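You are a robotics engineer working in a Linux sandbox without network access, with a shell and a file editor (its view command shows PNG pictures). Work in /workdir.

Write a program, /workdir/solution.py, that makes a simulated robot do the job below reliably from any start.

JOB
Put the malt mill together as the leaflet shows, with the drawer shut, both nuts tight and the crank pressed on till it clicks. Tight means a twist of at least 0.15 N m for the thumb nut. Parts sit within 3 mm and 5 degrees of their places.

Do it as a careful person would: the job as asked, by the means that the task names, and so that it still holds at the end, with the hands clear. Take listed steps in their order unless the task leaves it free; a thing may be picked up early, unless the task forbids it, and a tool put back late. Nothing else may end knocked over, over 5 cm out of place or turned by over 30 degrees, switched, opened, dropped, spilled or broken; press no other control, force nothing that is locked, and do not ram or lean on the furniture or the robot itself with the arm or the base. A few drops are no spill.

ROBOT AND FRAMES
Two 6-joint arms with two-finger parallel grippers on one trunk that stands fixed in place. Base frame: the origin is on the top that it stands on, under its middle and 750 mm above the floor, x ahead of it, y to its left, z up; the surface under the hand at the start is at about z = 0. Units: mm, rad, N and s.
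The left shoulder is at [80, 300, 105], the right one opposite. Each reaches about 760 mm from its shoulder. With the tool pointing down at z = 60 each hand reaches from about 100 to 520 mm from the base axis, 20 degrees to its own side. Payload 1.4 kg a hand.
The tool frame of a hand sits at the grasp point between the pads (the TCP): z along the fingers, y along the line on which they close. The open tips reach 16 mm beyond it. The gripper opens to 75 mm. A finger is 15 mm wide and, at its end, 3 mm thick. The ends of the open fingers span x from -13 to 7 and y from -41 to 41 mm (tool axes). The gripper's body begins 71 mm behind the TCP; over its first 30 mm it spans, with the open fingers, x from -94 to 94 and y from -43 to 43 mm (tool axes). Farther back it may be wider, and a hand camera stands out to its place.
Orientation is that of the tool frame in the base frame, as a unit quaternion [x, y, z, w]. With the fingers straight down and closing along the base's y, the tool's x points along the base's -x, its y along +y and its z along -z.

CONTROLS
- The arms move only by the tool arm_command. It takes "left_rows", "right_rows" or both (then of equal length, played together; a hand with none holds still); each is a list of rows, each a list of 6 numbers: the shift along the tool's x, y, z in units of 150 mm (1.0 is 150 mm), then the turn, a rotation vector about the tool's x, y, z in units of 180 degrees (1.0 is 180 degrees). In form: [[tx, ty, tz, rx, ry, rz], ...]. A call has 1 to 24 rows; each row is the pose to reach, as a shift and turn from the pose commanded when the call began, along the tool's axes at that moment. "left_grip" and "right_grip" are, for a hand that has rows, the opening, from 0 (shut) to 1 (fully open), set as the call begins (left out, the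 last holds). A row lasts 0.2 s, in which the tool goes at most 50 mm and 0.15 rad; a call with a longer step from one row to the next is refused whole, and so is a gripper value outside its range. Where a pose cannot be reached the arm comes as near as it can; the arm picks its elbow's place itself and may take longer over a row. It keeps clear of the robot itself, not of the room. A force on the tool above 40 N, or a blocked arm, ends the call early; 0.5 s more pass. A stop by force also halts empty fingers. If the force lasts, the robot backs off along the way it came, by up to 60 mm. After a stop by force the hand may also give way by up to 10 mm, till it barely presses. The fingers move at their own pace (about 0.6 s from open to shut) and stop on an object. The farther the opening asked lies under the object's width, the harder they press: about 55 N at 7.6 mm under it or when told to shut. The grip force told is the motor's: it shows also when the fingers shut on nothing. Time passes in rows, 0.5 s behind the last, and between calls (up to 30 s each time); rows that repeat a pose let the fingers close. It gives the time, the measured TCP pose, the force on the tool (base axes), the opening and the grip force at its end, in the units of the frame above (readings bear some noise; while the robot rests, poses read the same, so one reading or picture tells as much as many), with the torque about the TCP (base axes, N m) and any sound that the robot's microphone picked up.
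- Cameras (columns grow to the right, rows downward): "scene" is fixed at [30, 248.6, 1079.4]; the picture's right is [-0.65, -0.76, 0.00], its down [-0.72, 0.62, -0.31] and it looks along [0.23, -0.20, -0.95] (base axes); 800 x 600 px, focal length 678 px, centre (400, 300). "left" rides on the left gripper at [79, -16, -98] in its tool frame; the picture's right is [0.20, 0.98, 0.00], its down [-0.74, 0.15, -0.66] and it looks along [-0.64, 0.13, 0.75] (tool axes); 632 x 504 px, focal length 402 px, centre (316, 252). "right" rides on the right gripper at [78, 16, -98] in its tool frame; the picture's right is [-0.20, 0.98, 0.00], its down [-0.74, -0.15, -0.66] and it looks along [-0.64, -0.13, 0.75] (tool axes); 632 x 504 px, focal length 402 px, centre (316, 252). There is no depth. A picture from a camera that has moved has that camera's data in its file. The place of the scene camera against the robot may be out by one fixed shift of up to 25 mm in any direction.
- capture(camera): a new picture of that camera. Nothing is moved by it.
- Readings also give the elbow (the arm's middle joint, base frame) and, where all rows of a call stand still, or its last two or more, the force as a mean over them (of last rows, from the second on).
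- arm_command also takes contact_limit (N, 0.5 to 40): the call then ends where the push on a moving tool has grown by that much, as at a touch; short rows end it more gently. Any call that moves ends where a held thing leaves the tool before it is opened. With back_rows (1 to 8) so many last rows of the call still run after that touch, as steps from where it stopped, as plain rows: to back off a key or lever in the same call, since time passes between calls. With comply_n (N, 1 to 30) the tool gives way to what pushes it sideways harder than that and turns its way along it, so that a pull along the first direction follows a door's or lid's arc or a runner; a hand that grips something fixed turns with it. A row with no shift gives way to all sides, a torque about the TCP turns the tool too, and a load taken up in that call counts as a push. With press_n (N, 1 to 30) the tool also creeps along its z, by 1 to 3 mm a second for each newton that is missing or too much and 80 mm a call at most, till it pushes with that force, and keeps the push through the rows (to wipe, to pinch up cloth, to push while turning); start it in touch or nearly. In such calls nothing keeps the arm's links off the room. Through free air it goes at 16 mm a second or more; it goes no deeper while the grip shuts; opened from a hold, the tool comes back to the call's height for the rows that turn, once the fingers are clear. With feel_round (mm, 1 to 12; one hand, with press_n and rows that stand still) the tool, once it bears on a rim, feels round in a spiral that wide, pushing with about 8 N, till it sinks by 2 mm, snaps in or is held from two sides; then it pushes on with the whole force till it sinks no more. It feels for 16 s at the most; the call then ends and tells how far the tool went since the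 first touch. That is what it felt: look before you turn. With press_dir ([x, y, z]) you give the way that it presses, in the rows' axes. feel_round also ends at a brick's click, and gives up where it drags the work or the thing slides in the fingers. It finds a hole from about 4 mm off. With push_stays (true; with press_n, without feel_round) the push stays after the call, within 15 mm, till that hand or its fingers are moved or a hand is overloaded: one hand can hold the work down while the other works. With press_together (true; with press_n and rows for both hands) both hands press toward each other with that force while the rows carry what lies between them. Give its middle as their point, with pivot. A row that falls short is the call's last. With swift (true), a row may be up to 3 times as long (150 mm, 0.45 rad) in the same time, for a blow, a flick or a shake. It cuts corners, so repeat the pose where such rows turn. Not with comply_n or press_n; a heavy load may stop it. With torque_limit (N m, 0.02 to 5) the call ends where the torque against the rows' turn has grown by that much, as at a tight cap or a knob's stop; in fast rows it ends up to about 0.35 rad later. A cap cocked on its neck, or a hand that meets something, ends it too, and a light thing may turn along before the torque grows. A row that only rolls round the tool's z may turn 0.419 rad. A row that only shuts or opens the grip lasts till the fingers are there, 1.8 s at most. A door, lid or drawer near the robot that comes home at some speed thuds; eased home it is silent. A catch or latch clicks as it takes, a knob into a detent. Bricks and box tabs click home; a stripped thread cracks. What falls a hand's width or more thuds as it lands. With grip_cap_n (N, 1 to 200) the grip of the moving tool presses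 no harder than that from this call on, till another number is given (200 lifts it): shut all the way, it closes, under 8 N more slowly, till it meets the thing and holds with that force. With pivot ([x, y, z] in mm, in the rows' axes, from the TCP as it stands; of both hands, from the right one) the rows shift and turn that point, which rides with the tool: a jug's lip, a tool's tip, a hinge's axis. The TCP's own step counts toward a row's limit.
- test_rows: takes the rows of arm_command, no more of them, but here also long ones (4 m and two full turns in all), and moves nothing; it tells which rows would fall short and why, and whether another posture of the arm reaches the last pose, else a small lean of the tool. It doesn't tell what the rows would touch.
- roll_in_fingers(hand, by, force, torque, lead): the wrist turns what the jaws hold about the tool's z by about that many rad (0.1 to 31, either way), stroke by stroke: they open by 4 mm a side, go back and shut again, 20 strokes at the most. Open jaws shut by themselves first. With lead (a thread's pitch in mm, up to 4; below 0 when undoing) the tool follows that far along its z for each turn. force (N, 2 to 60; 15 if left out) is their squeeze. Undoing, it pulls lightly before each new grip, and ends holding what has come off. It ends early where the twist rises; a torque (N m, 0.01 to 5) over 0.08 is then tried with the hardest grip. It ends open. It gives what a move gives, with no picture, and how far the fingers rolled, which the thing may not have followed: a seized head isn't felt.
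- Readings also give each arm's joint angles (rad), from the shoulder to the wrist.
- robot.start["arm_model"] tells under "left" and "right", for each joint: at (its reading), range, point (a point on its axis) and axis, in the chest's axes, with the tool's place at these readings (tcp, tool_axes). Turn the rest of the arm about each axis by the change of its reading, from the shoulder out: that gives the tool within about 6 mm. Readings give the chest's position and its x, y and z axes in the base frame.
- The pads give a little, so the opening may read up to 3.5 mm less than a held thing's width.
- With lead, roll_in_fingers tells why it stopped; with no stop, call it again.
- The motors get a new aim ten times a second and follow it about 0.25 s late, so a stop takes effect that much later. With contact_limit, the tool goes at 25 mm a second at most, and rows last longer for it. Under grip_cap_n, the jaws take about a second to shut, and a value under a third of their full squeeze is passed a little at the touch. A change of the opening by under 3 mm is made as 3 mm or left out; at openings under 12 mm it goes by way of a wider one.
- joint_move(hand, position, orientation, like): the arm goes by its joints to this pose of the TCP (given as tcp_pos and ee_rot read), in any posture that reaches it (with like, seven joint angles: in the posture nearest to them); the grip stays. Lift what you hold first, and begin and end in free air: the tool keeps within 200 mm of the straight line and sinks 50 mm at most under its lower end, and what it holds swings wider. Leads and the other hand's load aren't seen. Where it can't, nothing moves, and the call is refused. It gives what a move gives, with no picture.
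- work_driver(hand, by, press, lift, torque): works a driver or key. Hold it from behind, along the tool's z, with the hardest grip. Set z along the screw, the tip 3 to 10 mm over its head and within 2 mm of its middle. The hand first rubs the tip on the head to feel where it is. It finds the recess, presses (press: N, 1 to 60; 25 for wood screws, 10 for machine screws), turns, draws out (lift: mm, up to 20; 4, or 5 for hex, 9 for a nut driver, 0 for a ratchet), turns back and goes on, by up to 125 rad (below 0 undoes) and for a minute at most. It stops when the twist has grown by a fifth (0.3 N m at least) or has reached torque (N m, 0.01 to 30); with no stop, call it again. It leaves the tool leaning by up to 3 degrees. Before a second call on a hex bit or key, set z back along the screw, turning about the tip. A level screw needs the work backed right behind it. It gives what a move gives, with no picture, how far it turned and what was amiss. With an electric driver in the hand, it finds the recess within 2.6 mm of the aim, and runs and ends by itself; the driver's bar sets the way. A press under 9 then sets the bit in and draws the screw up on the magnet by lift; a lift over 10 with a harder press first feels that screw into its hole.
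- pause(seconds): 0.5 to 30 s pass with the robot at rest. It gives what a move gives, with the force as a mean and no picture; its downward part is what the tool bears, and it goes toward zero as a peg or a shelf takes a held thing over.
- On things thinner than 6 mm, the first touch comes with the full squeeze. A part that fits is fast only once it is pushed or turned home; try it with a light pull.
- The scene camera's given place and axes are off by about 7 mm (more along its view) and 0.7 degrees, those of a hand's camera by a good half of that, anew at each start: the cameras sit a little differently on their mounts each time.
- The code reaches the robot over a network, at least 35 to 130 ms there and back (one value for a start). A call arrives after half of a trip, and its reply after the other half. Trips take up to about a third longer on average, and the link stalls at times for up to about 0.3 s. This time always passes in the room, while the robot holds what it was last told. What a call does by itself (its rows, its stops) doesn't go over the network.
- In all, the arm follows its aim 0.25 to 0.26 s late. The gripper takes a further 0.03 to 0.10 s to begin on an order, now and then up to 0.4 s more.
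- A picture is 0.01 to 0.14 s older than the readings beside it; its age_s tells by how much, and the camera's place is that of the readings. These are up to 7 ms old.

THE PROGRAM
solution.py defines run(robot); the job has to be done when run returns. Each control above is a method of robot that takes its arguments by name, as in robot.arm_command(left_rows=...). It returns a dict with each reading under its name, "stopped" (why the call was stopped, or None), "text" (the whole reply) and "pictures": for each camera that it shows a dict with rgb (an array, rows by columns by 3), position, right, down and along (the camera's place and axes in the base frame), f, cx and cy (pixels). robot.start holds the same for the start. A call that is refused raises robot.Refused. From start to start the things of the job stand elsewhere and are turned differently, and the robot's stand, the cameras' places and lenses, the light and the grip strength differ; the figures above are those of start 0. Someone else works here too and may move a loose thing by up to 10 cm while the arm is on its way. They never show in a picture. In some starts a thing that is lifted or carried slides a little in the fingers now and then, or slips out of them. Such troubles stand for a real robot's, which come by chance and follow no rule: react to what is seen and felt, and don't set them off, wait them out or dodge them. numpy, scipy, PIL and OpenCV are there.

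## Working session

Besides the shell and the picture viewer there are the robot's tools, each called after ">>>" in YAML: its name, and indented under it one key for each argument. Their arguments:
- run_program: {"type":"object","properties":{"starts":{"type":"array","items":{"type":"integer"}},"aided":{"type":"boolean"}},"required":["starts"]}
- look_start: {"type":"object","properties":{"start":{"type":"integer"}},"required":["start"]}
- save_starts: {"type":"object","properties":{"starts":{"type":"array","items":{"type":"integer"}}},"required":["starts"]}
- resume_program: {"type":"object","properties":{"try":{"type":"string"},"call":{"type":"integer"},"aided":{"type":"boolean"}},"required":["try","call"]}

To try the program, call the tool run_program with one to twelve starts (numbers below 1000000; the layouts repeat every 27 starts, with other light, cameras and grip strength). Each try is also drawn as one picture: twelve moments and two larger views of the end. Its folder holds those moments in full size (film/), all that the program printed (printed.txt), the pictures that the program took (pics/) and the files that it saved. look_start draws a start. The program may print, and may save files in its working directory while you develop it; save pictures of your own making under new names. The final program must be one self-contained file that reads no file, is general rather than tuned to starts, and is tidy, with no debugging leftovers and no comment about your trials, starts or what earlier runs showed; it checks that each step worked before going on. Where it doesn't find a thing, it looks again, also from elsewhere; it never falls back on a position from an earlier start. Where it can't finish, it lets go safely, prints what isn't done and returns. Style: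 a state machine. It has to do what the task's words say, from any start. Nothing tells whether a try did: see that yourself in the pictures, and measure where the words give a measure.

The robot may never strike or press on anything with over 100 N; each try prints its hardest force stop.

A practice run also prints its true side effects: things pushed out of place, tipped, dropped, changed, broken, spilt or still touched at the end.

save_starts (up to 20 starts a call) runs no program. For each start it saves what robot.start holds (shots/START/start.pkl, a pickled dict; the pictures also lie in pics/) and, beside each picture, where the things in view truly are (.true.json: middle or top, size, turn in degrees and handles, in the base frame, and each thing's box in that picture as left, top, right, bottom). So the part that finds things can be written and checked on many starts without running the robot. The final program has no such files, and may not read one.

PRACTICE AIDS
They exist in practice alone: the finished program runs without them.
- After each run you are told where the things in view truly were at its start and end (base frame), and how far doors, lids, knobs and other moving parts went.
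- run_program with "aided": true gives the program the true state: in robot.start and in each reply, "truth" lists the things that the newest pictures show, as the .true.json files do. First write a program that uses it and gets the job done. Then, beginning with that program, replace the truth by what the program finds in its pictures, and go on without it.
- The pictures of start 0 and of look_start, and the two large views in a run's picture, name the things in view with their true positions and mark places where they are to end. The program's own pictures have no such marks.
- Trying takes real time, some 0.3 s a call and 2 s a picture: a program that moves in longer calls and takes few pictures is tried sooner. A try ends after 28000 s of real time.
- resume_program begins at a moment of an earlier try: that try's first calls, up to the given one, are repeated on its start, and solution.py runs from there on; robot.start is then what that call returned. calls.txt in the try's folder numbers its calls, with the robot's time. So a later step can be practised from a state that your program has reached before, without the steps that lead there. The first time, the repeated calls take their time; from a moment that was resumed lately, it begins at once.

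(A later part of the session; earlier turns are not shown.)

```bash
cd /workdir; ls; wc -l src/*.py
```

```text
__pycache__
build.sh
comb
dev
m0.png
m1.png
m_044_start13.png
m_044_start7.png
pics
runs
shots
solution.py
src
start0
tab.py
   181 src/10_geometry.py
   255 src/20_shapes.py
   169 src/30_belief.py
   289 src/40_vision.py
   280 src/50_motion.py
   407 src/60_world.py
   253 src/70_grasps.py
    75 src/75_floor.py
   401 src/80_skills.py
   279 src/90_job.py
     1 src/dev_0.py
    16 src/dev_a.py
    23 src/dev_b.py
    17 src/dev_c.py
    13 src/dev_d.py
    16 src/dev_h.py
   106 src/dev_hooks.py
     7 src/dev_survey.py
  2788 total
```

```bash
cd /workdir; cat src/40_vision.py
```

```text
# --------------------------------------------------------------------------------------- vision

def told_camera(picture):
    return exp(log(from_axes(picture["right"], picture["down"], picture["along"], picture["position"])))


class Lens:
    def __init__(self, picture):
        self.f, self.centre = picture["f"], (picture["cx"] - 0.5, picture["cy"] - 0.5)
        self.size = np.array(picture["rgb"].shape[1::-1])

    def pixels(self, points):
        """Where points in the camera's axes fall; those behind it fall far outside."""
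        scale = self.f / np.maximum(points[..., 2], 1e-3)
        return np.stack([points[..., 0] * scale + self.centre[0], points[..., 1] * scale + self.centre[1]], -1)

    def read(self, plane, pixels, *channel):
        """The values at the pixels of a plane, which may be coarser than the picture; outside, those of its rim."""
        column, row = (np.clip((pixels[..., k] + 0.5) * float(size / self.size[k]), 0, size - 1).astype(np.intp)
                       for k, size in enumerate(plane.shape[:-3:-1]))
        return plane[*channel, row, column]

    def free_of(self, solids):
        """A mask of the pixels that the solids, given as (shape, pose in the camera's axes), leave free; boards count as table."""
        free = np.zeros(self.size[::-1], np.uint8)
        free[3:-3, 3:-3] = 1
        for shape, T in solids:
            for points, material in zip(shape.pieces, shape.materials):
                points = apply(T, points)
                if material != BOARD and points[:, 2].max() > 0:
                    points[:, 2] = np.maximum(points[:, 2], 5)
                    outline = cv2.convexHull(self.pixels(points).astype(np.int32))
                    cv2.fillConvexPoly(free, outline, 0)
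                    cv2.polylines(free, [outline], True, 0, 9)
        return free > 0


def colour_table():
    """For each material and tint (log red/green, log blue/green), how much the tint speaks for it.

    Glare and shade move a tint along its line to grey, so it scatters more along that line.
    """
    tints = np.stack(np.meshgrid(TINT_STEPS, TINT_STEPS, indexing="ij"), -1)

    def density(u, v, along, across):
        way = unit(np.array([u, v]))
        off = tints - (u, v)
        return np.exp(-0.5 * ((off @ way / along) ** 2 + (off @ (-way[1], way[0]) / across) ** 2)) / (along * across)

    materials = np.array([density(*tint) for tint in TINTS])
    usual = 0.5 * density(*TABLE_TINT) + 0.2 * materials[BOARD] + 0.05 * materials[METAL] + 0.3
    return (0.7 * materials / (materials + usual) - 0.3).astype(np.float32)


TINT_STEPS = np.arange(-64, 64) / 40
TINTS = [(-0.52, -0.3, 0.2, 0.09), (0.25, -0.55, 0.3, 0.09), (0.3, -0.85, 0.3, 0.09), (0.3, -0.35, 0.15, 0.08),
         (0, -0.07, 0.1, 0.08), (0.12, -0.2, 0.08, 0.07), (0, -0.05, 0.08, 0.08), (0, -0.05, 0.08, 0.08)]
TABLE_TINT = (-0.23, -0.16, 0.08, 0.06)
COLOUR_TABLE = colour_table()


def colour_evidence(rgb):
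    level = np.log(cv2.blur(rgb, (3, 3)).astype(np.float32) + 8)
    steps = np.clip(40 * (level[..., ::2] - level[..., 1:2]) + 64.5, 0, 127).astype(np.intp)
    return COLOUR_TABLE[:, steps[..., 0], steps[..., 1]]


def shrunk(plane, times):
    return cv2.resize(plane, None, fx=min(1 / times, 1), fy=min(1 / times, 1), interpolation=cv2.INTER_NEAREST_EXACT)


BEARINGS = 8                      # edges are sorted by their direction in the picture
BLURS = np.array([1.5, 3, 6, 12, 24])
RING = apply(about(Z, np.arange(8) * PI / 4), X)
PAR = [1.5, 0.5, 0]


class View:
    """One picture of a hand camera."""

    def __init__(self, hand, rgb, q, opening):
        self.hand, self.lens, self.rgb, self.q, self.opening = hand, hand.lens, rgb, q, opening
        self.maps, self.intruders = {}, []
        self.place()
        self.overlook([])

    def place(self):
        """Works out where the camera was, by the present calibration."""
        self.tool = self.hand.model.tool(self.q)
        self.camera = self.tool @ self.hand.camera.local

    def overlook(self, solids):
        """Searches are to pass over the gripper and these solids."""
        own = [] if self.opening is None else [(gripper(round(self.opening)), self.tool)]
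        self.free = self.lens.free_of([(shape, inv(self.camera) @ T) for shape, T in own + solids])

    def tone(self):
        return cv2.GaussianBlur(np.sqrt(self.rgb.astype(np.float32) + 6) * 16, (0, 0), 0.7)

    def edge_distances(self):
        """For each bearing, how far every pixel is from an edge that runs that way."""
        smooth = cv2.GaussianBlur(self.tone, (0, 0), 0.7)
        dx, dy = cv2.Sobel(smooth, cv2.CV_32F, 1, 0), cv2.Sobel(smooth, cv2.CV_32F, 0, 1)
        xx, yy, xy = (dx * dx).sum(2), (dy * dy).sum(2), (dx * dy).sum(2)
        across, size = 0.5 * np.arctan2(2 * xy, xx - yy), np.sqrt(xx + yy)
        edge = cv2.Canny((size * np.cos(across)).astype(np.int16), (size * np.sin(across)).astype(np.int16), 16, 28, L2gradient=True)
        off = np.cos(2 * (across - np.arange(BEARINGS, dtype=np.float32)[:, None, None] * np.float32(PI / BEARINGS)))
        return np.array([np.minimum(4 * cv2.distanceTransform((~((edge > 0) & (near > 0.75))).astype(np.uint8), cv2.DIST_L2, 3), 255)
                         for near in off], np.uint8)

    def evidence(self, blur):
        """Maps of what speaks for or against an edge of each bearing, or a face of each material, being about here."""
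        blur = BLURS[np.abs(np.log(BLURS / blur)).argmin()]
        if blur not in self.maps:
            near = np.exp(-0.5 * (np.arange(256, dtype=np.float32) / 4 / float(blur)) ** 2)[self.edge_distances]
            box_size = (int(8 * blur) + 13,) * 2
            planes = [plane - 0.6 * cv2.blur(plane, box_size) - 0.25 for plane in near]
            planes += [cv2.blur(plane, (int(blur) | 1,) * 2) for plane in colour_evidence(self.rgb)]
            self.maps[blur] = (100 * np.array([shrunk(plane, blur / 2) for plane in planes])).astype(np.int8)
        free = shrunk(self.free.view(np.uint8), blur / 2) > 0
        free[[0, -1]] = free[:, [0, -1]] = False
        return self.maps[blur] * free

    def rough_scores(self, shape, poses, slack):
        """How well the shape fits at each of many poses, each of which may be off by `slack` mm."""
        T = inv(self.camera) @ poses
        middle = apply(T, shape.middle)
        rim = self.lens.size / 2 + 0.5 * self.lens.f * shape.radius / np.maximum(middle[:, 2:], 50)
        rows = np.nonzero((middle[:, 2] > 50) & (np.abs(self.lens.pixels(middle) - self.lens.centre) < rim).all(1))[0]
        scores = np.zeros(len(poses))
        if len(rows):
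            maps = self.evidence(slack * self.lens.f / np.median(middle[rows, 2]))
            T = T[rows].astype(np.float32)
            edges, ways, spots, materials = shape.sketch(unit(inv(T)[:, :3, 3] - shape.middle))
            edges, ways = apply(T, edges), ways @ np.swapaxes(T[:, :3, :3], 1, 2)
            right, down = (ways[..., k] * edges[..., 2] - edges[..., k] * ways[..., 2] for k in (0, 1))
            bearing = np.rint(np.arctan2(-right, down) * (BEARINGS / PI)).astype(np.intp) & (BEARINGS - 1)
            beside = self.lens.pixels(middle[rows, None] + (1.2 * shape.radius + slack) * RING)      # its colour must end with it
            scores[rows] = (self.lens.read(maps, self.lens.pixels(edges), bearing).mean(1)
                            + self.lens.read(maps, self.lens.pixels(apply(T, spots)), BEARINGS + materials).mean(1)
                            - PAR[0] * np.maximum(self.lens.read(maps, beside, BEARINGS + shape.materials[0]), 0).mean(1)) / 100
        return scores

    def colour_scores(self, material, points, slack, radius):
        """How much the colours speak for a patch of the material, of about that radius, being at each of the points."""
        local, plane = apply(inv(self.camera), points), self.evidence(slack * self.lens.f / 350)[BEARINGS + material]
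        within, beside = (self.lens.read(plane, self.lens.pixels(spots)) / 100 for spots in (local, local + (1.2 * radius + slack) * RING[:, None]))
        return within - PAR[0] * (within != 0) * np.maximum(beside, 0).mean(0)

    def blockers(self, solids):
        own = [] if self.opening is None else [(gripper(round(self.opening)), self.tool, 0.8)]
        return own + [(shape, T, -0.5) for shape, T in solids]

    def unhidden(self, points, blockers):
        """Which of the points are in the picture, with nothing before them."""
        local = apply(inv(self.camera), points)
        shown = (local[:, 2] > 30) & (np.abs(self.lens.pixels(local) - self.lens.centre) < self.lens.size / 2 - 5).all(1)
        eye, rays = self.camera[:3, 3], unit(points - self.camera[:3, 3])
        for shape, T, grow in blockers:
            rows = np.nonzero(shown & (norm(np.cross(rays, apply(T, shape.middle) - eye)) < shape.radius + 1))[0]
            if len(rows):
                shown[rows] = ~shape.hides(apply(inv(T), eye), apply(inv(T), points[rows]), grow)
        return shown

    def outline(self, shape, T, blockers):
        """The shape's edge samples that this picture must show."""
        found = shape.seen_edges(apply(inv(T), self.camera[:3, 3]))
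        found = found[::1 + len(found) // 700]
        return found[self.unhidden(apply(T, shape.edges[found]), blockers)]

    def match(self, shape, T, found, slack):
        """Looks across each edge sample for the picture's edge, about `slack` pixels either way.

        Returns the offsets, how they change with the pose, the trust in each match, the weight of
        each sample, and how much better the pose is borne out than one some pixels beside it.
        """
        T = inv(self.camera) @ T
        points, ways = apply(T, shape.edges[found]), shape.edge_ways[found] @ T[:3, :3].T
        flat = points[:, :2] / points[:, 2:]
        run = ways[:, :2] - flat * ways[:, 2:]
        along, scale = unit(run), self.lens.f / points[:, 2:]
        across = along[:, ::-1] * (-1, 1)
        slope = np.c_[across, -(across * flat).sum(1)] * scale @ T[:3, :3]
        outward = np.where((slope * shape.edge_faces[found].sum(1)).sum(1, keepdims=True) < 0, -1, 1)
        across, slope, soft = across * outward, slope * outward, shape.edge_soft[found, None]
        reach = max(10, int(2.5 * slack + 6))
        steps = np.arange(-reach - 0.5, reach + 0.6, 0.5)
        lines = self.lens.pixels(points)[:, None] + steps[:, None] * across[:, None]
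        tones = sum(cv2.remap(self.tone, (lines + k * along[:, None]).astype(np.float32), None, cv2.INTER_LINEAR,
                              borderMode=cv2.BORDER_REPLICATE) for k in (-1.5, 0, 1.5)) / 3
        jump = norm(tones[:, 2:] - tones[:, :-2])
        before, here, after = jump[:, :-2], jump[:, 1:-1], jump[:, 2:]
        peak = (here > before) & (here >= after) & (here > 2)
        places = steps[2:-2] + 0.25 * peak * (before - after) / np.minimum(before - 2 * here + after, -1e-6)
        strength = peak * here / (here + 6)
        # A round surface shows flutes and gleams, too; its outline is the edge beyond which it is calm.
        busy = cv2.blur(here, (14, 1), anchor=(0, 0), borderType=cv2.BORDER_REPLICATE)
        busy = np.pad(busy[:, 4:], ((0, 0), (0, 4)), "edge")
        strength /= 1 + soft * (busy / (0.3 * here + 1)) ** 3
        likely = strength * np.exp(-0.5 * (places / slack) ** 2)
        best = np.arange(len(found)), likely.argmax(1)
        clear = np.clip(strength / 0.5, 0, 1) ** 2
        borne = [(clear * np.exp(-0.5 * ((places - aside) / 1.0) ** 2)).max(1) for aside in (0, -4.5, -3, 3, 4.5)]
        weight = np.minimum(norm(run) * scale[:, 0] * shape.edge_lengths[found] / 4, 1)
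        return (places[best], np.c_[slope, np.cross(shape.edges[found], slope)], likely[best] ** 2 / (likely.sum(1) + 0.05),
                weight, borne[0] - np.mean(borne[1:], 0))


class Fit:
    """A shape's pose, drawn from `start` onto the edges in the views.

    Each view may differ from the common pose by `play` (a covariance), as no calibration is perfect.
    `information` and `pull` tell what the edges alone say of the pose; `quality` (up to 1) how
    well they bear it out, and `amount` how much of the outline was in sight.
    """

    def __init__(self, shape, start, guess, cov, views, solids, play, slacks=(3, 3, 2, 2, 1.3, 1, 1)):
        self.pose, self.quality, self.amount = start, 0, 0
        prior = np.linalg.inv(cov + spread(0.01, 1e-4))
        moves = shape.moves
        own = {view: np.zeros(6) for view in views}
        for k, slack in enumerate(slacks):
            if k % 4 == 0:
                outlines = {view: view.outline(shape, self.pose, view.blockers(solids)) for view in own}
                own = {view: own[view] for view in sorted(own, key=lambda view: -len(outlines[view]))[:8] if len(outlines[view]) > 5}
            if not own:
                self.quality = self.amount = 0
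                return
            terms, borne, self.amount = {}, 0, 0
            for view in own:
                offsets, J, trust, weight, support = view.match(shape, self.pose @ exp(own[view]), outlines[view], slack)
                weighted = moves @ J.T * trust * weight / slack ** 2
                information = weighted @ J @ moves
                terms[view] = np.linalg.solve(np.eye(6) + information @ play, np.c_[information, weighted @ offsets + information @ own[view]])
                borne, self.amount = borne + support @ weight, self.amount + weight.sum()
            self.information, self.pull = np.split(sum(terms.values()), [6], axis=1)
            step = moves @ np.linalg.solve(self.information + prior, self.pull[:, 0] + prior @ log(inv(self.pose) @ guess))
            own = {view: moves @ play @ term @ np.r_[-step, 1] for view, term in terms.items()}
            self.pose, self.pull = self.pose @ exp(step), self.pull[:, 0] - self.information @ step
            self.quality, self.views = borne / (self.amount + 3), list(own)

    @property
    def merit(self):
        return self.quality * self.amount / (self.amount + 15)


def pooled(scores):
    """Sums each column of the views' scores, so that what few views show is not at too great a loss."""
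    return np.sum(scores, 0) / ((np.count_nonzero(scores, 0) + 1) / 2) ** PAR[1] if len(scores) > 1 else scores[0]


def search(shape, seeds, cov, views, slack, keep=1):
    """Poses near the seeds at which the shape fits best, by ever finer random trials.

    `cov` is the doubt about each seed, in the table's axes at the shape's middle; the seeds
    themselves lie about `slack` mm apart.
    """
    prior = np.linalg.inv(cov + spread(0.01, 1e-4))
    metric = np.linalg.inv(spread(1, 1.6 / shape.radius))
    changes = np.zeros((len(seeds), 6))
    if len(seeds) < 50:
        seeds, changes = np.repeat(seeds, 1500, 0), RANDOM.multivariate_normal(np.zeros(6), 1.5 * cov, 1500 * len(seeds))
    while True:
        middles = apply(seeds, shape.middle)
        poses = pose(middles + changes[:, :3], changes[:, 3:]) @ pose(-middles) @ seeds
        scores = pooled([view.rough_scores(shape, poses, slack) for view in views]) - 0.01 * ((changes @ prior) * changes).sum(1)
        order = np.argsort(-scores)[:3000]
        peaks = order[distinct(shape, poses[order], 0.3 * shape.radius + slack, int(keep * max(slack, 1.2) ** 0.7))]
        if slack < 1.2:
            return poses[peaks]
        best = np.union1d(peaks, order[distinct(shape, poses[order], slack, 5 + int(slack))])
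        best = np.r_[best, np.repeat(best, 1200 // len(best) + 20)]
        steps = RANDOM.multivariate_normal(np.zeros(6), np.linalg.inv(2 * prior + 1.5 * metric / slack ** 2), len(best))
        steps[:len(set(best))] = 0
        seeds, changes, slack = seeds[best], changes[best] + steps, slack * 0.7


def distinct(shape, poses, apart, count):
    """The first `count` of the poses, leaving out each that is within `apart` mm of an earlier one."""
    marks = apply(poses, shape.marks)
    left, chosen = np.ones(len(poses), bool), []
    while left.any() and len(chosen) < count:
        chosen.append(left.argmax())
        left &= norm(marks[:, None] - apply(poses[chosen[-1]] @ shape.twins, shape.marks)).max(2).min(1) > apart
    return chosen
```

```bash
cd /workdir; cat src/60_world.py
```

```text
# ---------------------------------------------------------------------------------------- world

UNEXPLORED = Shape([box((100, 700), (-650, 650), (0, 70), PAPER), box((160, 700), (-220, 220), (0, 160), PAPER),
                    box((250, 700), (-420, 420), (0, 160), PAPER),
                    hull([(x, y, z) for x, z in ((440, 0), (570, 275), (800, 275), (800, 0)) for y in (-420, 420)], PAPER)], step=100)
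TABLE_SPOTS = np.array([(x, y, 20) for x in range(140, 541, 40) for y in range(-600, 601, 40)], float)
TABLE_LOW, TABLE_HIGH = (100, -600), (560, 600)
FLATNESS = np.diag([0, 0, 1 / 0.3, 1 / (0.05 * DEG), 1 / (0.05 * DEG), 0]) ** 2
GOOD_FIT, SURE_FIT = 0.3, 0.45
TRACE = None
SURPRISE = 40     # a match farther than this from the belief (chi squared) is taken for a false one
NUDGED, SLID, SLIPPED = spread(4, 5 * DEG), spread((4, 4, 0), (0, 0, 4 * DEG)), spread((3, 0.3, 3), np.array([2, 5, 2]) * DEG)
PARKED = np.array([-0.25, -0.45, 1.45, 1.25, PI / 2, 0])
MODEL_DOUBT = spread(0.25, 0.15 * DEG)
SIZE_DOUBT = 0.2  # how far a model's size may be off, which shows as an error in depth


class World:
    """The robot and all it knows of the things on the table."""

    def __init__(self, robot):
        self.robot, self.belief = robot, Belief()
        self.hands = [Hand(self, name) for name in SIDES]
        self.things = []
        self.frame, self.leaflet = self.add("frame", FRAME), self.add("leaflet", LEAFLET)
        self.drawer, self.lid, self.hopper = self.add("drawer", DRAWER), self.add("lid", LID), self.add("hopper", HOPPER)
        self.boards = [self.add("roller board", ROLLER_BOARD), self.add("hopper board", HOPPER_BOARD)]
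        self.rollers = [self.add("drive roller", DRIVE_ROLLER), self.add("short roller", SHORT_ROLLER)]
        self.crank = self.add("crank", CRANK)
        self.caps = [self.add(f"cap {k}", CAP) for k in (1, 2)]
        self.nuts = [self.add(f"nut {k}", NUT) for k in (1, 2)]
        self.standing, self.scenery, self.fitted = [self.frame, *self.boards], [self.leaflet, *self.boards], []
        self.explored, self.sounds, self.mirages, self.unknown = False, "", [], []

    def add(self, name, shape):
        self.things.append(Thing(self.belief, name, shape))
        return self.things[-1]

    def hear(self, reply):
        self.sounds += str(reply.get("heard", ""))
        for hand in self.hands:
            thing = hand.load
            if thing and hand.opening < 0.4 * hand.pinch.width:
                hand.load, hand.model.burden = None, 0
                thing.lose()
                raise Setback(f"the {thing.name} slipped out of the fingers")

    def solids(self, but=None):
        return [(thing.shape, thing.pose) for thing in self.things if thing.known and thing is not but]

    @property
    def mill(self):
        """The frame and all that has been put on it."""
        return [thing for thing in self.things if thing.rides_on(self.frame)]

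    def obstacles(self, ignore=()):
        known = [(thing.shape, thing.pose) for thing in self.things if thing.known and thing not in ignore]
        return known + [(shape, np.eye(4)) for shape in self.unknown]

    @contextlib.contextmanager
    def wary(self, space):
        """For a while, keeps the arms out of a space where things may be that have not been seen."""
        self.unknown = [space]
        try:
            yield
        finally:
            self.unknown = []

    def match(self, views, shape, guess, J, solids):
        """Fits a shape near the guess, whose doubt is that of J @ the belief's errors."""
        cov = shape.moves @ (self.belief.cov(J) + MODEL_DOUBT) @ shape.moves
        to_middle = adjoint(pose(-apply(guess, shape.middle)) @ guess)
        loose = to_middle @ cov @ to_middle.T
        slack = np.sqrt(np.diag(loose) @ np.repeat([1, shape.radius ** 2 / 3], 3))
        starts = [guess]
        if slack > 2.5:
            starts += [*search(shape, guess[None], loose, views, 0.4 * slack, keep=1 + int(slack > 10)),
                       *guess @ exp(RANDOM.multivariate_normal(np.zeros(6), cov, 3 * int(slack > 5)))]
        depth = np.r_[apply(inv(guess), views[0].camera[:3, 3]) - shape.middle, 0, 0, 0] * SIZE_DOUBT / shape.radius
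        fit = max((Fit(shape, start, guess, cov, views, solids, MODEL_DOUBT + np.outer(depth, depth)) for start in starts),
                  key=lambda fit: fit.quality)
        fit.slack, fit.off = slack, log(inv(guess) @ fit.pose)
        if fit.amount:
            off = log(inv(guess) @ fit.pose)
            if off @ np.linalg.solve(cov + np.linalg.inv(fit.information + np.linalg.inv(spread(100, 1))), off) > SURPRISE:
                fit.quality = 0
        return fit

    def take_in(self, fit, guess, J):
        self.belief.learn(J, fit.information, fit.pull + fit.information @ log(inv(guess) @ fit.pose))

    def measure(self, view, thing, least, shift=0):
        """Matches the thing to the view, where it is believed to be or else within `shift` (a covariance) of that.

        A good match goes into the belief.  If it took the shift, the arms' calibration may be to blame as well.
        """
        view.hand.model.set_joints(view.q)
        view.place()
        J = thing.seen_from(view.hand.camera)[1]
        solids = self.solids(but=thing) + view.intruders
        fit = self.match([view], thing.shape, thing.pose, J, solids)
        if np.any(shift) and fit.quality < SURE_FIT:
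            before = self.belief.P.copy()
            thing.doubt(shift)
            for hand in self.hands:
                hand.model.doubt()
            wider = self.match([view], thing.shape, thing.pose, J, solids)
            if wider.quality > max(fit.quality + 0.1, least) and wider.amount > 8 + 0.55 * thing.shape.radius:
                fit = wider
            else:
                self.belief.P = before
        fit.good = fit.amount > 12 and fit.quality > least * np.clip(0.4 + 4.7 / fit.amount ** 0.5, 0.7, 1)
        thing.denied = fit.amount > 30 and fit.quality < 0.1
        if fit.good:
            self.take_in(fit, thing.pose, J)
            view.place()
        if TRACE: TRACE(view, thing, fit)
        return fit

    def look(self, hand, *things, afar=False):
        """Takes a picture and measures the things in it, which may have been nudged; returns those that were made out."""
        view = hand.snap()
        view.intruders = [(gripper(round(hand.other.opening)), hand.other.pose)]
        return [thing for thing in things
                if self.measure(view, thing, *((SURE_FIT, 9 * self.nudge(thing)) if afar else (GOOD_FIT, self.nudge(thing)))).good]

    def nudge(self, thing):
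        """How the thing may have moved unnoticed, as a covariance."""
        if isinstance(thing.parent, ArmModel):
            return adjoint(inv(thing.local)) @ SLIPPED @ adjoint(inv(thing.local)).T
        return SLID if thing in self.standing else 0 * NUDGED if thing in self.fitted else NUDGED

    def candidates(self, thing, views, low, high, loose=None):
        """The best fits of a thing that lies loose between the table's points `low` and `high`."""
        shape, step, solids = thing.shape, 3 + 0.16 * thing.shape.radius, self.solids(but=thing)
        places = np.array(list(itertools.product(*(np.arange(a, b + step, step) for a, b in zip(low, high)), [0 if thing in self.standing else 7])))
        places = places[np.abs(places[:, 1]) < TABLE_HIGH[1] + 20 - 0.6 * shape.radius]
        for view in views:      # the boards' holders look like a nut, but bear other parts
            view.overlook([(other, T) for other, T in solids if shape is NUT or other.materials[0] != BOARD])
        seeds = []
        for up in shape.ups:
            rests = shape.resting(up, 1.3 * step)
            hearts = places + apply(rests[0], shape.pieces[0].mean(0))
            hints = pooled([view.colour_scores(shape.materials[0], hearts, step / 2, shape.radius) for view in views])
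            chosen = np.argsort(-hints)[:min(2000, 20000 // len(rests) // len(shape.ups))]
            seeds.append((pose(places[chosen, None]) @ rests).reshape(-1, 4, 4))
        seeds, fits = np.concatenate(seeds), []
        if loose is None:
            lift, tip = (2, 0.01) if thing in self.standing else (8, min(0.2, 14 / shape.radius))
            loose = spread((step, step, lift), (tip, tip, step / shape.radius))

        def try_out(starts):
            fits.extend(rough_fit(shape, T, views, solids) for T in starts if not sunk(shape, T, solids))
            fits.sort(key=lambda fit: -self.credit(thing, fit))

        def near(poses):
            return norm(apply(seeds, shape.middle)[:, None, :2] - apply(poses, shape.middle)[:, :2]).min(1) < 10 + 0.55 * shape.radius

        if thing.last_pose is not None:
            try_out([thing.last_pose, search(shape, thing.last_pose[None], loose / 4, views, 0.2 * step)[0]])
        if shape.spin is X and self.boards[0].known:
            try_out(search(shape, T[None], loose / 4, views, 0.2 * step)[0] for T in self.boards[0].pose @ CRADLES)
        fresh = np.ones(len(seeds), bool)
        for _ in range(3):
            peaks = search(shape, seeds[fresh], loose, views, 0.55 * step, keep=5)
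            try_out(peaks)
            fresh &= ~near(peaks)
            if fresh.sum() < 50 or fits and self.credit(thing, fits[0]) > SURE_FIT:
                break
        if fits and len(shape.ups) > 1 and near(fits[0].pose[None]).any():
            try_out(search(shape, seeds[near(fits[0].pose[None])], loose, views, 0.4 * step, keep=4))
        if fits and shape.spin is None:
            middle = apply(fits[0].pose, shape.middle)
            try_out(search(shape, T[None], loose / 4, views, 0.2 * step)[0] for T in pose(middle) @ QUARTER_TURNS[1:] @ pose(-middle) @ fits[0].pose)
        return fits

    def credit(self, thing, fit):
        """A fit's merit, less if it is sunk in the ground, and for each time that such a thing was looked for there in vain."""
        middle, corners = apply(fit.pose, thing.shape.middle), apply(fit.pose, thing.shape.corners)
        depth = (self.ground(corners) - corners[:, 2]).max() * self.explored
        return fit.merit / (1 + (max(depth, 0) / 8) ** 4) * 0.75 ** sum(shape is thing.shape and norm(spot - middle) < 8 for shape, spot in self.mirages)

    def beyond_boards(self, points):
        """How far each point is outside the nearest board's edge."""
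        return np.min([(np.abs(apply(inv(board.pose), points))[:, :2] - board.shape.high[:2]).max(1) for board in self.boards if board.known]
                      + [np.full(len(points), np.inf)], 0)

    def ground(self, points):
        return BOARD_TOP * (self.beyond_boards(points) < 0)

    def miss(self, thing):
        """The thing has not been made out where it was believed to be; unless a look from afar shows it, it is lost."""
        thing.confirmed = not thing.confirmed and self.confirm(thing)
        if not thing.confirmed:
            self.mirages.append((thing.shape, thing.middle))
            thing.lose()
        raise Setback(f"the {thing.name} is not where it was")

    def confirm(self, thing):
        """Looks at a thing from afar, allowing for a small move.  Returns whether it was clearly made out."""
        sights, spot = [], thing.middle
        for hand in 2 * sorted((hand for hand in self.hands if not hand.load), key=lambda hand: -hand.side * spot[1]):
            if not hand.other.load:
                self.park(hand.other)
            if self.observe(hand, [thing], spot, away_from=sights, afar=True):
                return True
            sights.append(unit(spot - hand.camera.pose[:3, 3]))
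        return False

    def adopt(self, thing, fit):
        """Takes the fit as the thing's pose, which is then only as sure as the camera that saw it best."""
        view = fit.views[0]
        view.hand.model.set_joints(view.q)
        thing.put(inv(view.camera) @ fit.pose, spread(1.5, 1.5 / thing.shape.radius), view.hand.camera)
        self.leave(thing)
        view.hand.model.set_joints(view.hand.q)

    def leave(self, thing):
        """From now on the thing stays where it is on the table; if it is one that stands flat, that is a measurement."""
        before = self.belief.P
        for _ in range(3 if thing in self.standing else 0):
            self.belief.P = before.copy()
            flat = levelled(pose((0, 0, -thing.pose[2, 3])) @ thing.pose)
            self.belief.learn(thing.jacobian(), FLATNESS, FLATNESS @ log(inv(thing.pose) @ flat))
        thing.attach(None)

    def find(self, thing, views, low=TABLE_LOW, high=TABLE_HIGH, least=0.35):
        """Searches the views for a thing, between the table's points `low` and `high`.  Returns whether it was found."""
        thing.put(None, 0)
        if thing in self.rollers and not any(roller.known for roller in self.rollers):
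            self.find_rollers(views, low, high, 0.75 * least)
        else:
            self.find_one(thing, views, low, high, least * (0.4 if thing in self.scenery else 1))
        return thing.known

    def find_one(self, thing, views, low, high, least):
        fits = self.candidates(thing, views, low, high)
        if TRACE: dev_found(self, thing, fits)
        if fits and thing.last_pose is None:
            thing.last_pose = fits[0].pose
        if fits and self.credit(thing, fits[0]) > least:
            self.adopt(thing, fits[0])

    def find_rollers(self, views, *bounds):
        """The short roller's model fits both; the drive roller is the one on which the long shaft fits best."""
        drive, short = self.rollers
        drive.shape = SHORT_ROLLER
        for roller in self.rollers:
            self.find_one(roller, views, *bounds)
        drive.shape = DRIVE_ROLLER
        if not (drive.known and short.known):
            for roller in self.rollers:
                roller.lose()
            return
        others = [(shape, T) for shape, T in self.solids() if shape.spin is not X]
        plain = [rough_fit(SHORT_ROLLER, roller.pose, views, others) for roller in self.rollers]
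        long = [(rough_fit(DRIVE_ROLLER, plain[k].pose @ turn, views, others), k) for k in (0, 1) for turn in HALF_TURN]
        fit, k = max(long, key=lambda option: option[0].quality / max(plain[option[1]].quality, 0.1))
        self.adopt(drive, fit)
        self.adopt(short, plain[1 - k])

    def share_seen(self, view, thing):
        return view.unhidden(apply(thing.pose, thing.shape.spots[::8]), view.blockers([])).mean()

    def calibrate(self, views, things, rounds):
        """Measures the things in all views, the clearest matches first; each round is (least share in sight, least quality)."""
        done = []
        for share, least in rounds:
            for view, thing in itertools.product(views, things):
                if thing.known and (view, thing) not in done and self.share_seen(view, thing) > share:
                    if self.measure(view, thing, least).good:
                        done.append((view, thing))
        for view in views:
            view.place()
        for hand in self.hands:
            hand.model.set_joints(hand.q)
        return done

    def first_sight(self, views):
        """Finds the frame while the arms are still far from calibrated, in whichever single view shows it best."""
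        middle = TABLE_SPOTS[np.abs(TABLE_SPOTS[:, 1]) < 250] + 80 * Z
        best = sorted(views, key=lambda view: -np.maximum(view.colour_scores(GREEN, middle, 6, FRAME.radius), 0).sum())[:4]
        fits = [fit for view in best for fit in self.candidates(self.frame, [view], (200, -260), (500, 260), spread(20, (0.06, 0.06, 0.15)))]
        fit = max(fits, key=lambda fit: fit.merit * min(fit.amount, 200), default=None)
        if fit and fit.quality > 0.35:
            self.adopt(self.frame, fit)
        return self.frame.known

    def face_frame(self, views):
        """The frame looks much the same from behind; this settles which side is its front."""
        front, back = (rough_fit(FRAME, T, views, self.solids(but=self.frame)) for T in self.frame.pose @ HALF_TURN)
        if back.quality > front.quality:
            self.frame.relabel(HALF_TURN[1])
        return abs(back.quality - front.quality)

    def learn_mount(self, views):
        """The open fingers, the same in all of a camera's pictures, show how it sits."""
        hand = views[0].hand
        J = -adjoint(hand.camera.local) @ np.eye(len(self.belief.P))[hand.camera.at]
        fit = self.match([View(hand, view.rgb, hand.q, None) for view in views], OPEN_FINGERS, hand.pose, J, [])
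        if fit.quality > GOOD_FIT / 2:
            self.take_in(fit, hand.pose, J)
        return fit

    def rise(self, hand):
        """Lifts the fingertips straight up from where they start, leaning the tool only as far as the reach asks."""
        start = hand.pose
        lean = unit(np.cross(start[:3, 3] - LINK_ENDS[0] * (1, hand.side, 1), Z))
        postures = []
        for height in np.linspace(start[2, 3], 230, 8)[1:]:
            tools = pose(np.r_[start[:2, 3], height], np.multiply.outer(np.arange(0, 60) * DEG, lean)) @ pose(-start[:3, 3]) @ start
            q = hand.model.solve(tools)
            postures.append(q[np.argmax(joint_room(q) > 0.08)])
        hand.follow(postures, 0.6)

    def tour(self, hand, spots, count, earlier=(), distances=(250, 480)):
        """Takes `count` pictures that, with the earlier ones, show the spots several times, from near and from above."""
        def worth_of(cameras):
            sight = spots - cameras[..., None, :3, 3]
            return np.clip(-400 * sight[..., 2] / norm(sight) ** 2, 0, 1) ** 2

        wanted, stops = np.ones(len(spots)), []
        for view in earlier:
            wanted *= 1 - 0.7 * worth_of(view.camera) * view.unhidden(spots, view.blockers(self.solids()))
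        q = hand.viewpoints(RANDOM.choice(spots, 200, p=wanted / wanted.sum()), distances, 50 * DEG, 500)
        worth = worth_of(hand.model.tool(q) @ hand.camera.local) * hand.shows(q, spots, self.solids())
        for _ in range(count if len(q) else 0):
            best = np.argmax(worth @ wanted)
            stops.append(q[best])
            wanted *= 1 - 0.7 * worth[best]
            worth *= np.minimum(norm(q - q[best]), 1)[:, None]
        views = []
        while stops:
            with contextlib.suppress(NoWay):
                hand.travel(stops.pop(np.argmin(norm(np.array(stops) - hand.q))))
                views.append(hand.snap())
        return views

    def relocate(self, thing):
        """Searches for a thing round where it was last, then farther and farther off."""
        thing.lose()
        last = pose(300 * X) if thing.last_pose is None else thing.last_pose
        views, height = [], np.ptp(thing.shape.corners[:, 2]) + 45
        for reach, count, least in ((130, 3, 0.35), (260, 4, 0.33), (1200, 8, 0.25)):
            spots = TABLE_SPOTS[norm(TABLE_SPOTS[:, :2] - last[:2, 3]) < reach + thing.shape.radius / 2]
            fresh = []
            for hand in self.hands:
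                own = spots[spots[:, 1] * hand.side > -130]
                if not hand.load and len(own) > 0.5 * len(spots):
                    with self.wary(Shape([box((100, 650), (-650, 650), (0, height), PAPER)], step=100)):
                        self.park(hand.other)
                        hand.grip(FULL_OPENING)
                        fresh += self.tour(hand, own, count, views + fresh, (200 + thing.shape.radius, 330 + thing.shape.radius))
            self.calibrate(fresh, self.standing, [(0.2, 0.35)])
            views += fresh
            if fresh and self.find(thing, views, spots[:, :2].min(0) - 20, spots[:, :2].max(0) + 20, least):
                if thing is self.frame and last[:3, 0] @ thing.pose[:3, 0] < 0:      # it looks much the same from behind
                    thing.relabel(HALF_TURN[1])
                return
        raise Setback(f"the {thing.name} is not found")

    def observe(self, hand, things, spot, avoid=(), away_from=(), afar=False):
        """Brings the free hand's camera to where it sees the spot best, across the given lines of sight, and measures the things.

        `avoid` are postures that the other arm is about to take.  From `afar` it takes in a whole thing, and allows for more of a move.
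        """
        hand.grip(FULL_OPENING)
        q = hand.viewpoints([spot], np.array([150, 330]) + afar * things[0].shape.radius, (50 if afar else 70) * DEG, 600)
        avoid = np.array([hand.other.q, *avoid])
        if not len(q):
            return []
        theirs, radii = hand.other.balls(avoid)
        theirs, radii = theirs[:, radii > 8].reshape(1, -1, 3), np.tile(radii[radii > 8], len(avoid))
        mine, my_radii = hand.balls(q)
        q = q[ball_gap(mine[:, ::3], my_radii[::3], theirs, radii) > 50]
        if not len(q):
            return []
        solids = self.solids() + [(gripper(round(hand.other.opening)), hand.other.pose)]
        sight = spot - (hand.model.tool(q) @ hand.camera.local)[:, :3, 3]
        worth = np.min([norm(np.cross(unit(sight), line)) for line in away_from] + [np.ones(len(q))], 0) / norm(sight)
        for thing in things:
            points = apply(thing.pose, thing.shape.spots + 1.5 * thing.shape.spot_faces)
            nearest = np.argsort(norm(points - spot))
            worth *= np.sqrt(hand.shows(q, points[nearest[:120:4]], solids).mean(1) * hand.shows(q, points[nearest[::16]], solids).mean(1))
        worth *= np.exp(-0.1 * norm(q - hand.q))
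        for best in np.argsort(-worth)[:3]:
            with contextlib.suppress(NoWay):
                hand.travel(q[best])
                return self.look(hand, *things, afar=afar)
        return []

    def park(self, hand):
        if norm(hand.q - PARKED) > 0.1:
            hand.travel(PARKED)


def sunk(shape, T, solids):
    """Whether a shape at T would be deep in the table or in one of the solids."""
    points = apply(T, shape.spots[::4] - shape.spot_faces[::4])
    inside = np.any([other.heights(apply(inv(at), points)).min(1) < 0 for other, at in solids], 0)
    return np.mean(inside | (points[:, 2] < -4)) > 0.35


def rough_fit(shape, T, views, solids):
    return Fit(shape, T, T, spread(3, 3 / shape.radius), views, solids, spread(1.2, 0.3 * DEG))
```

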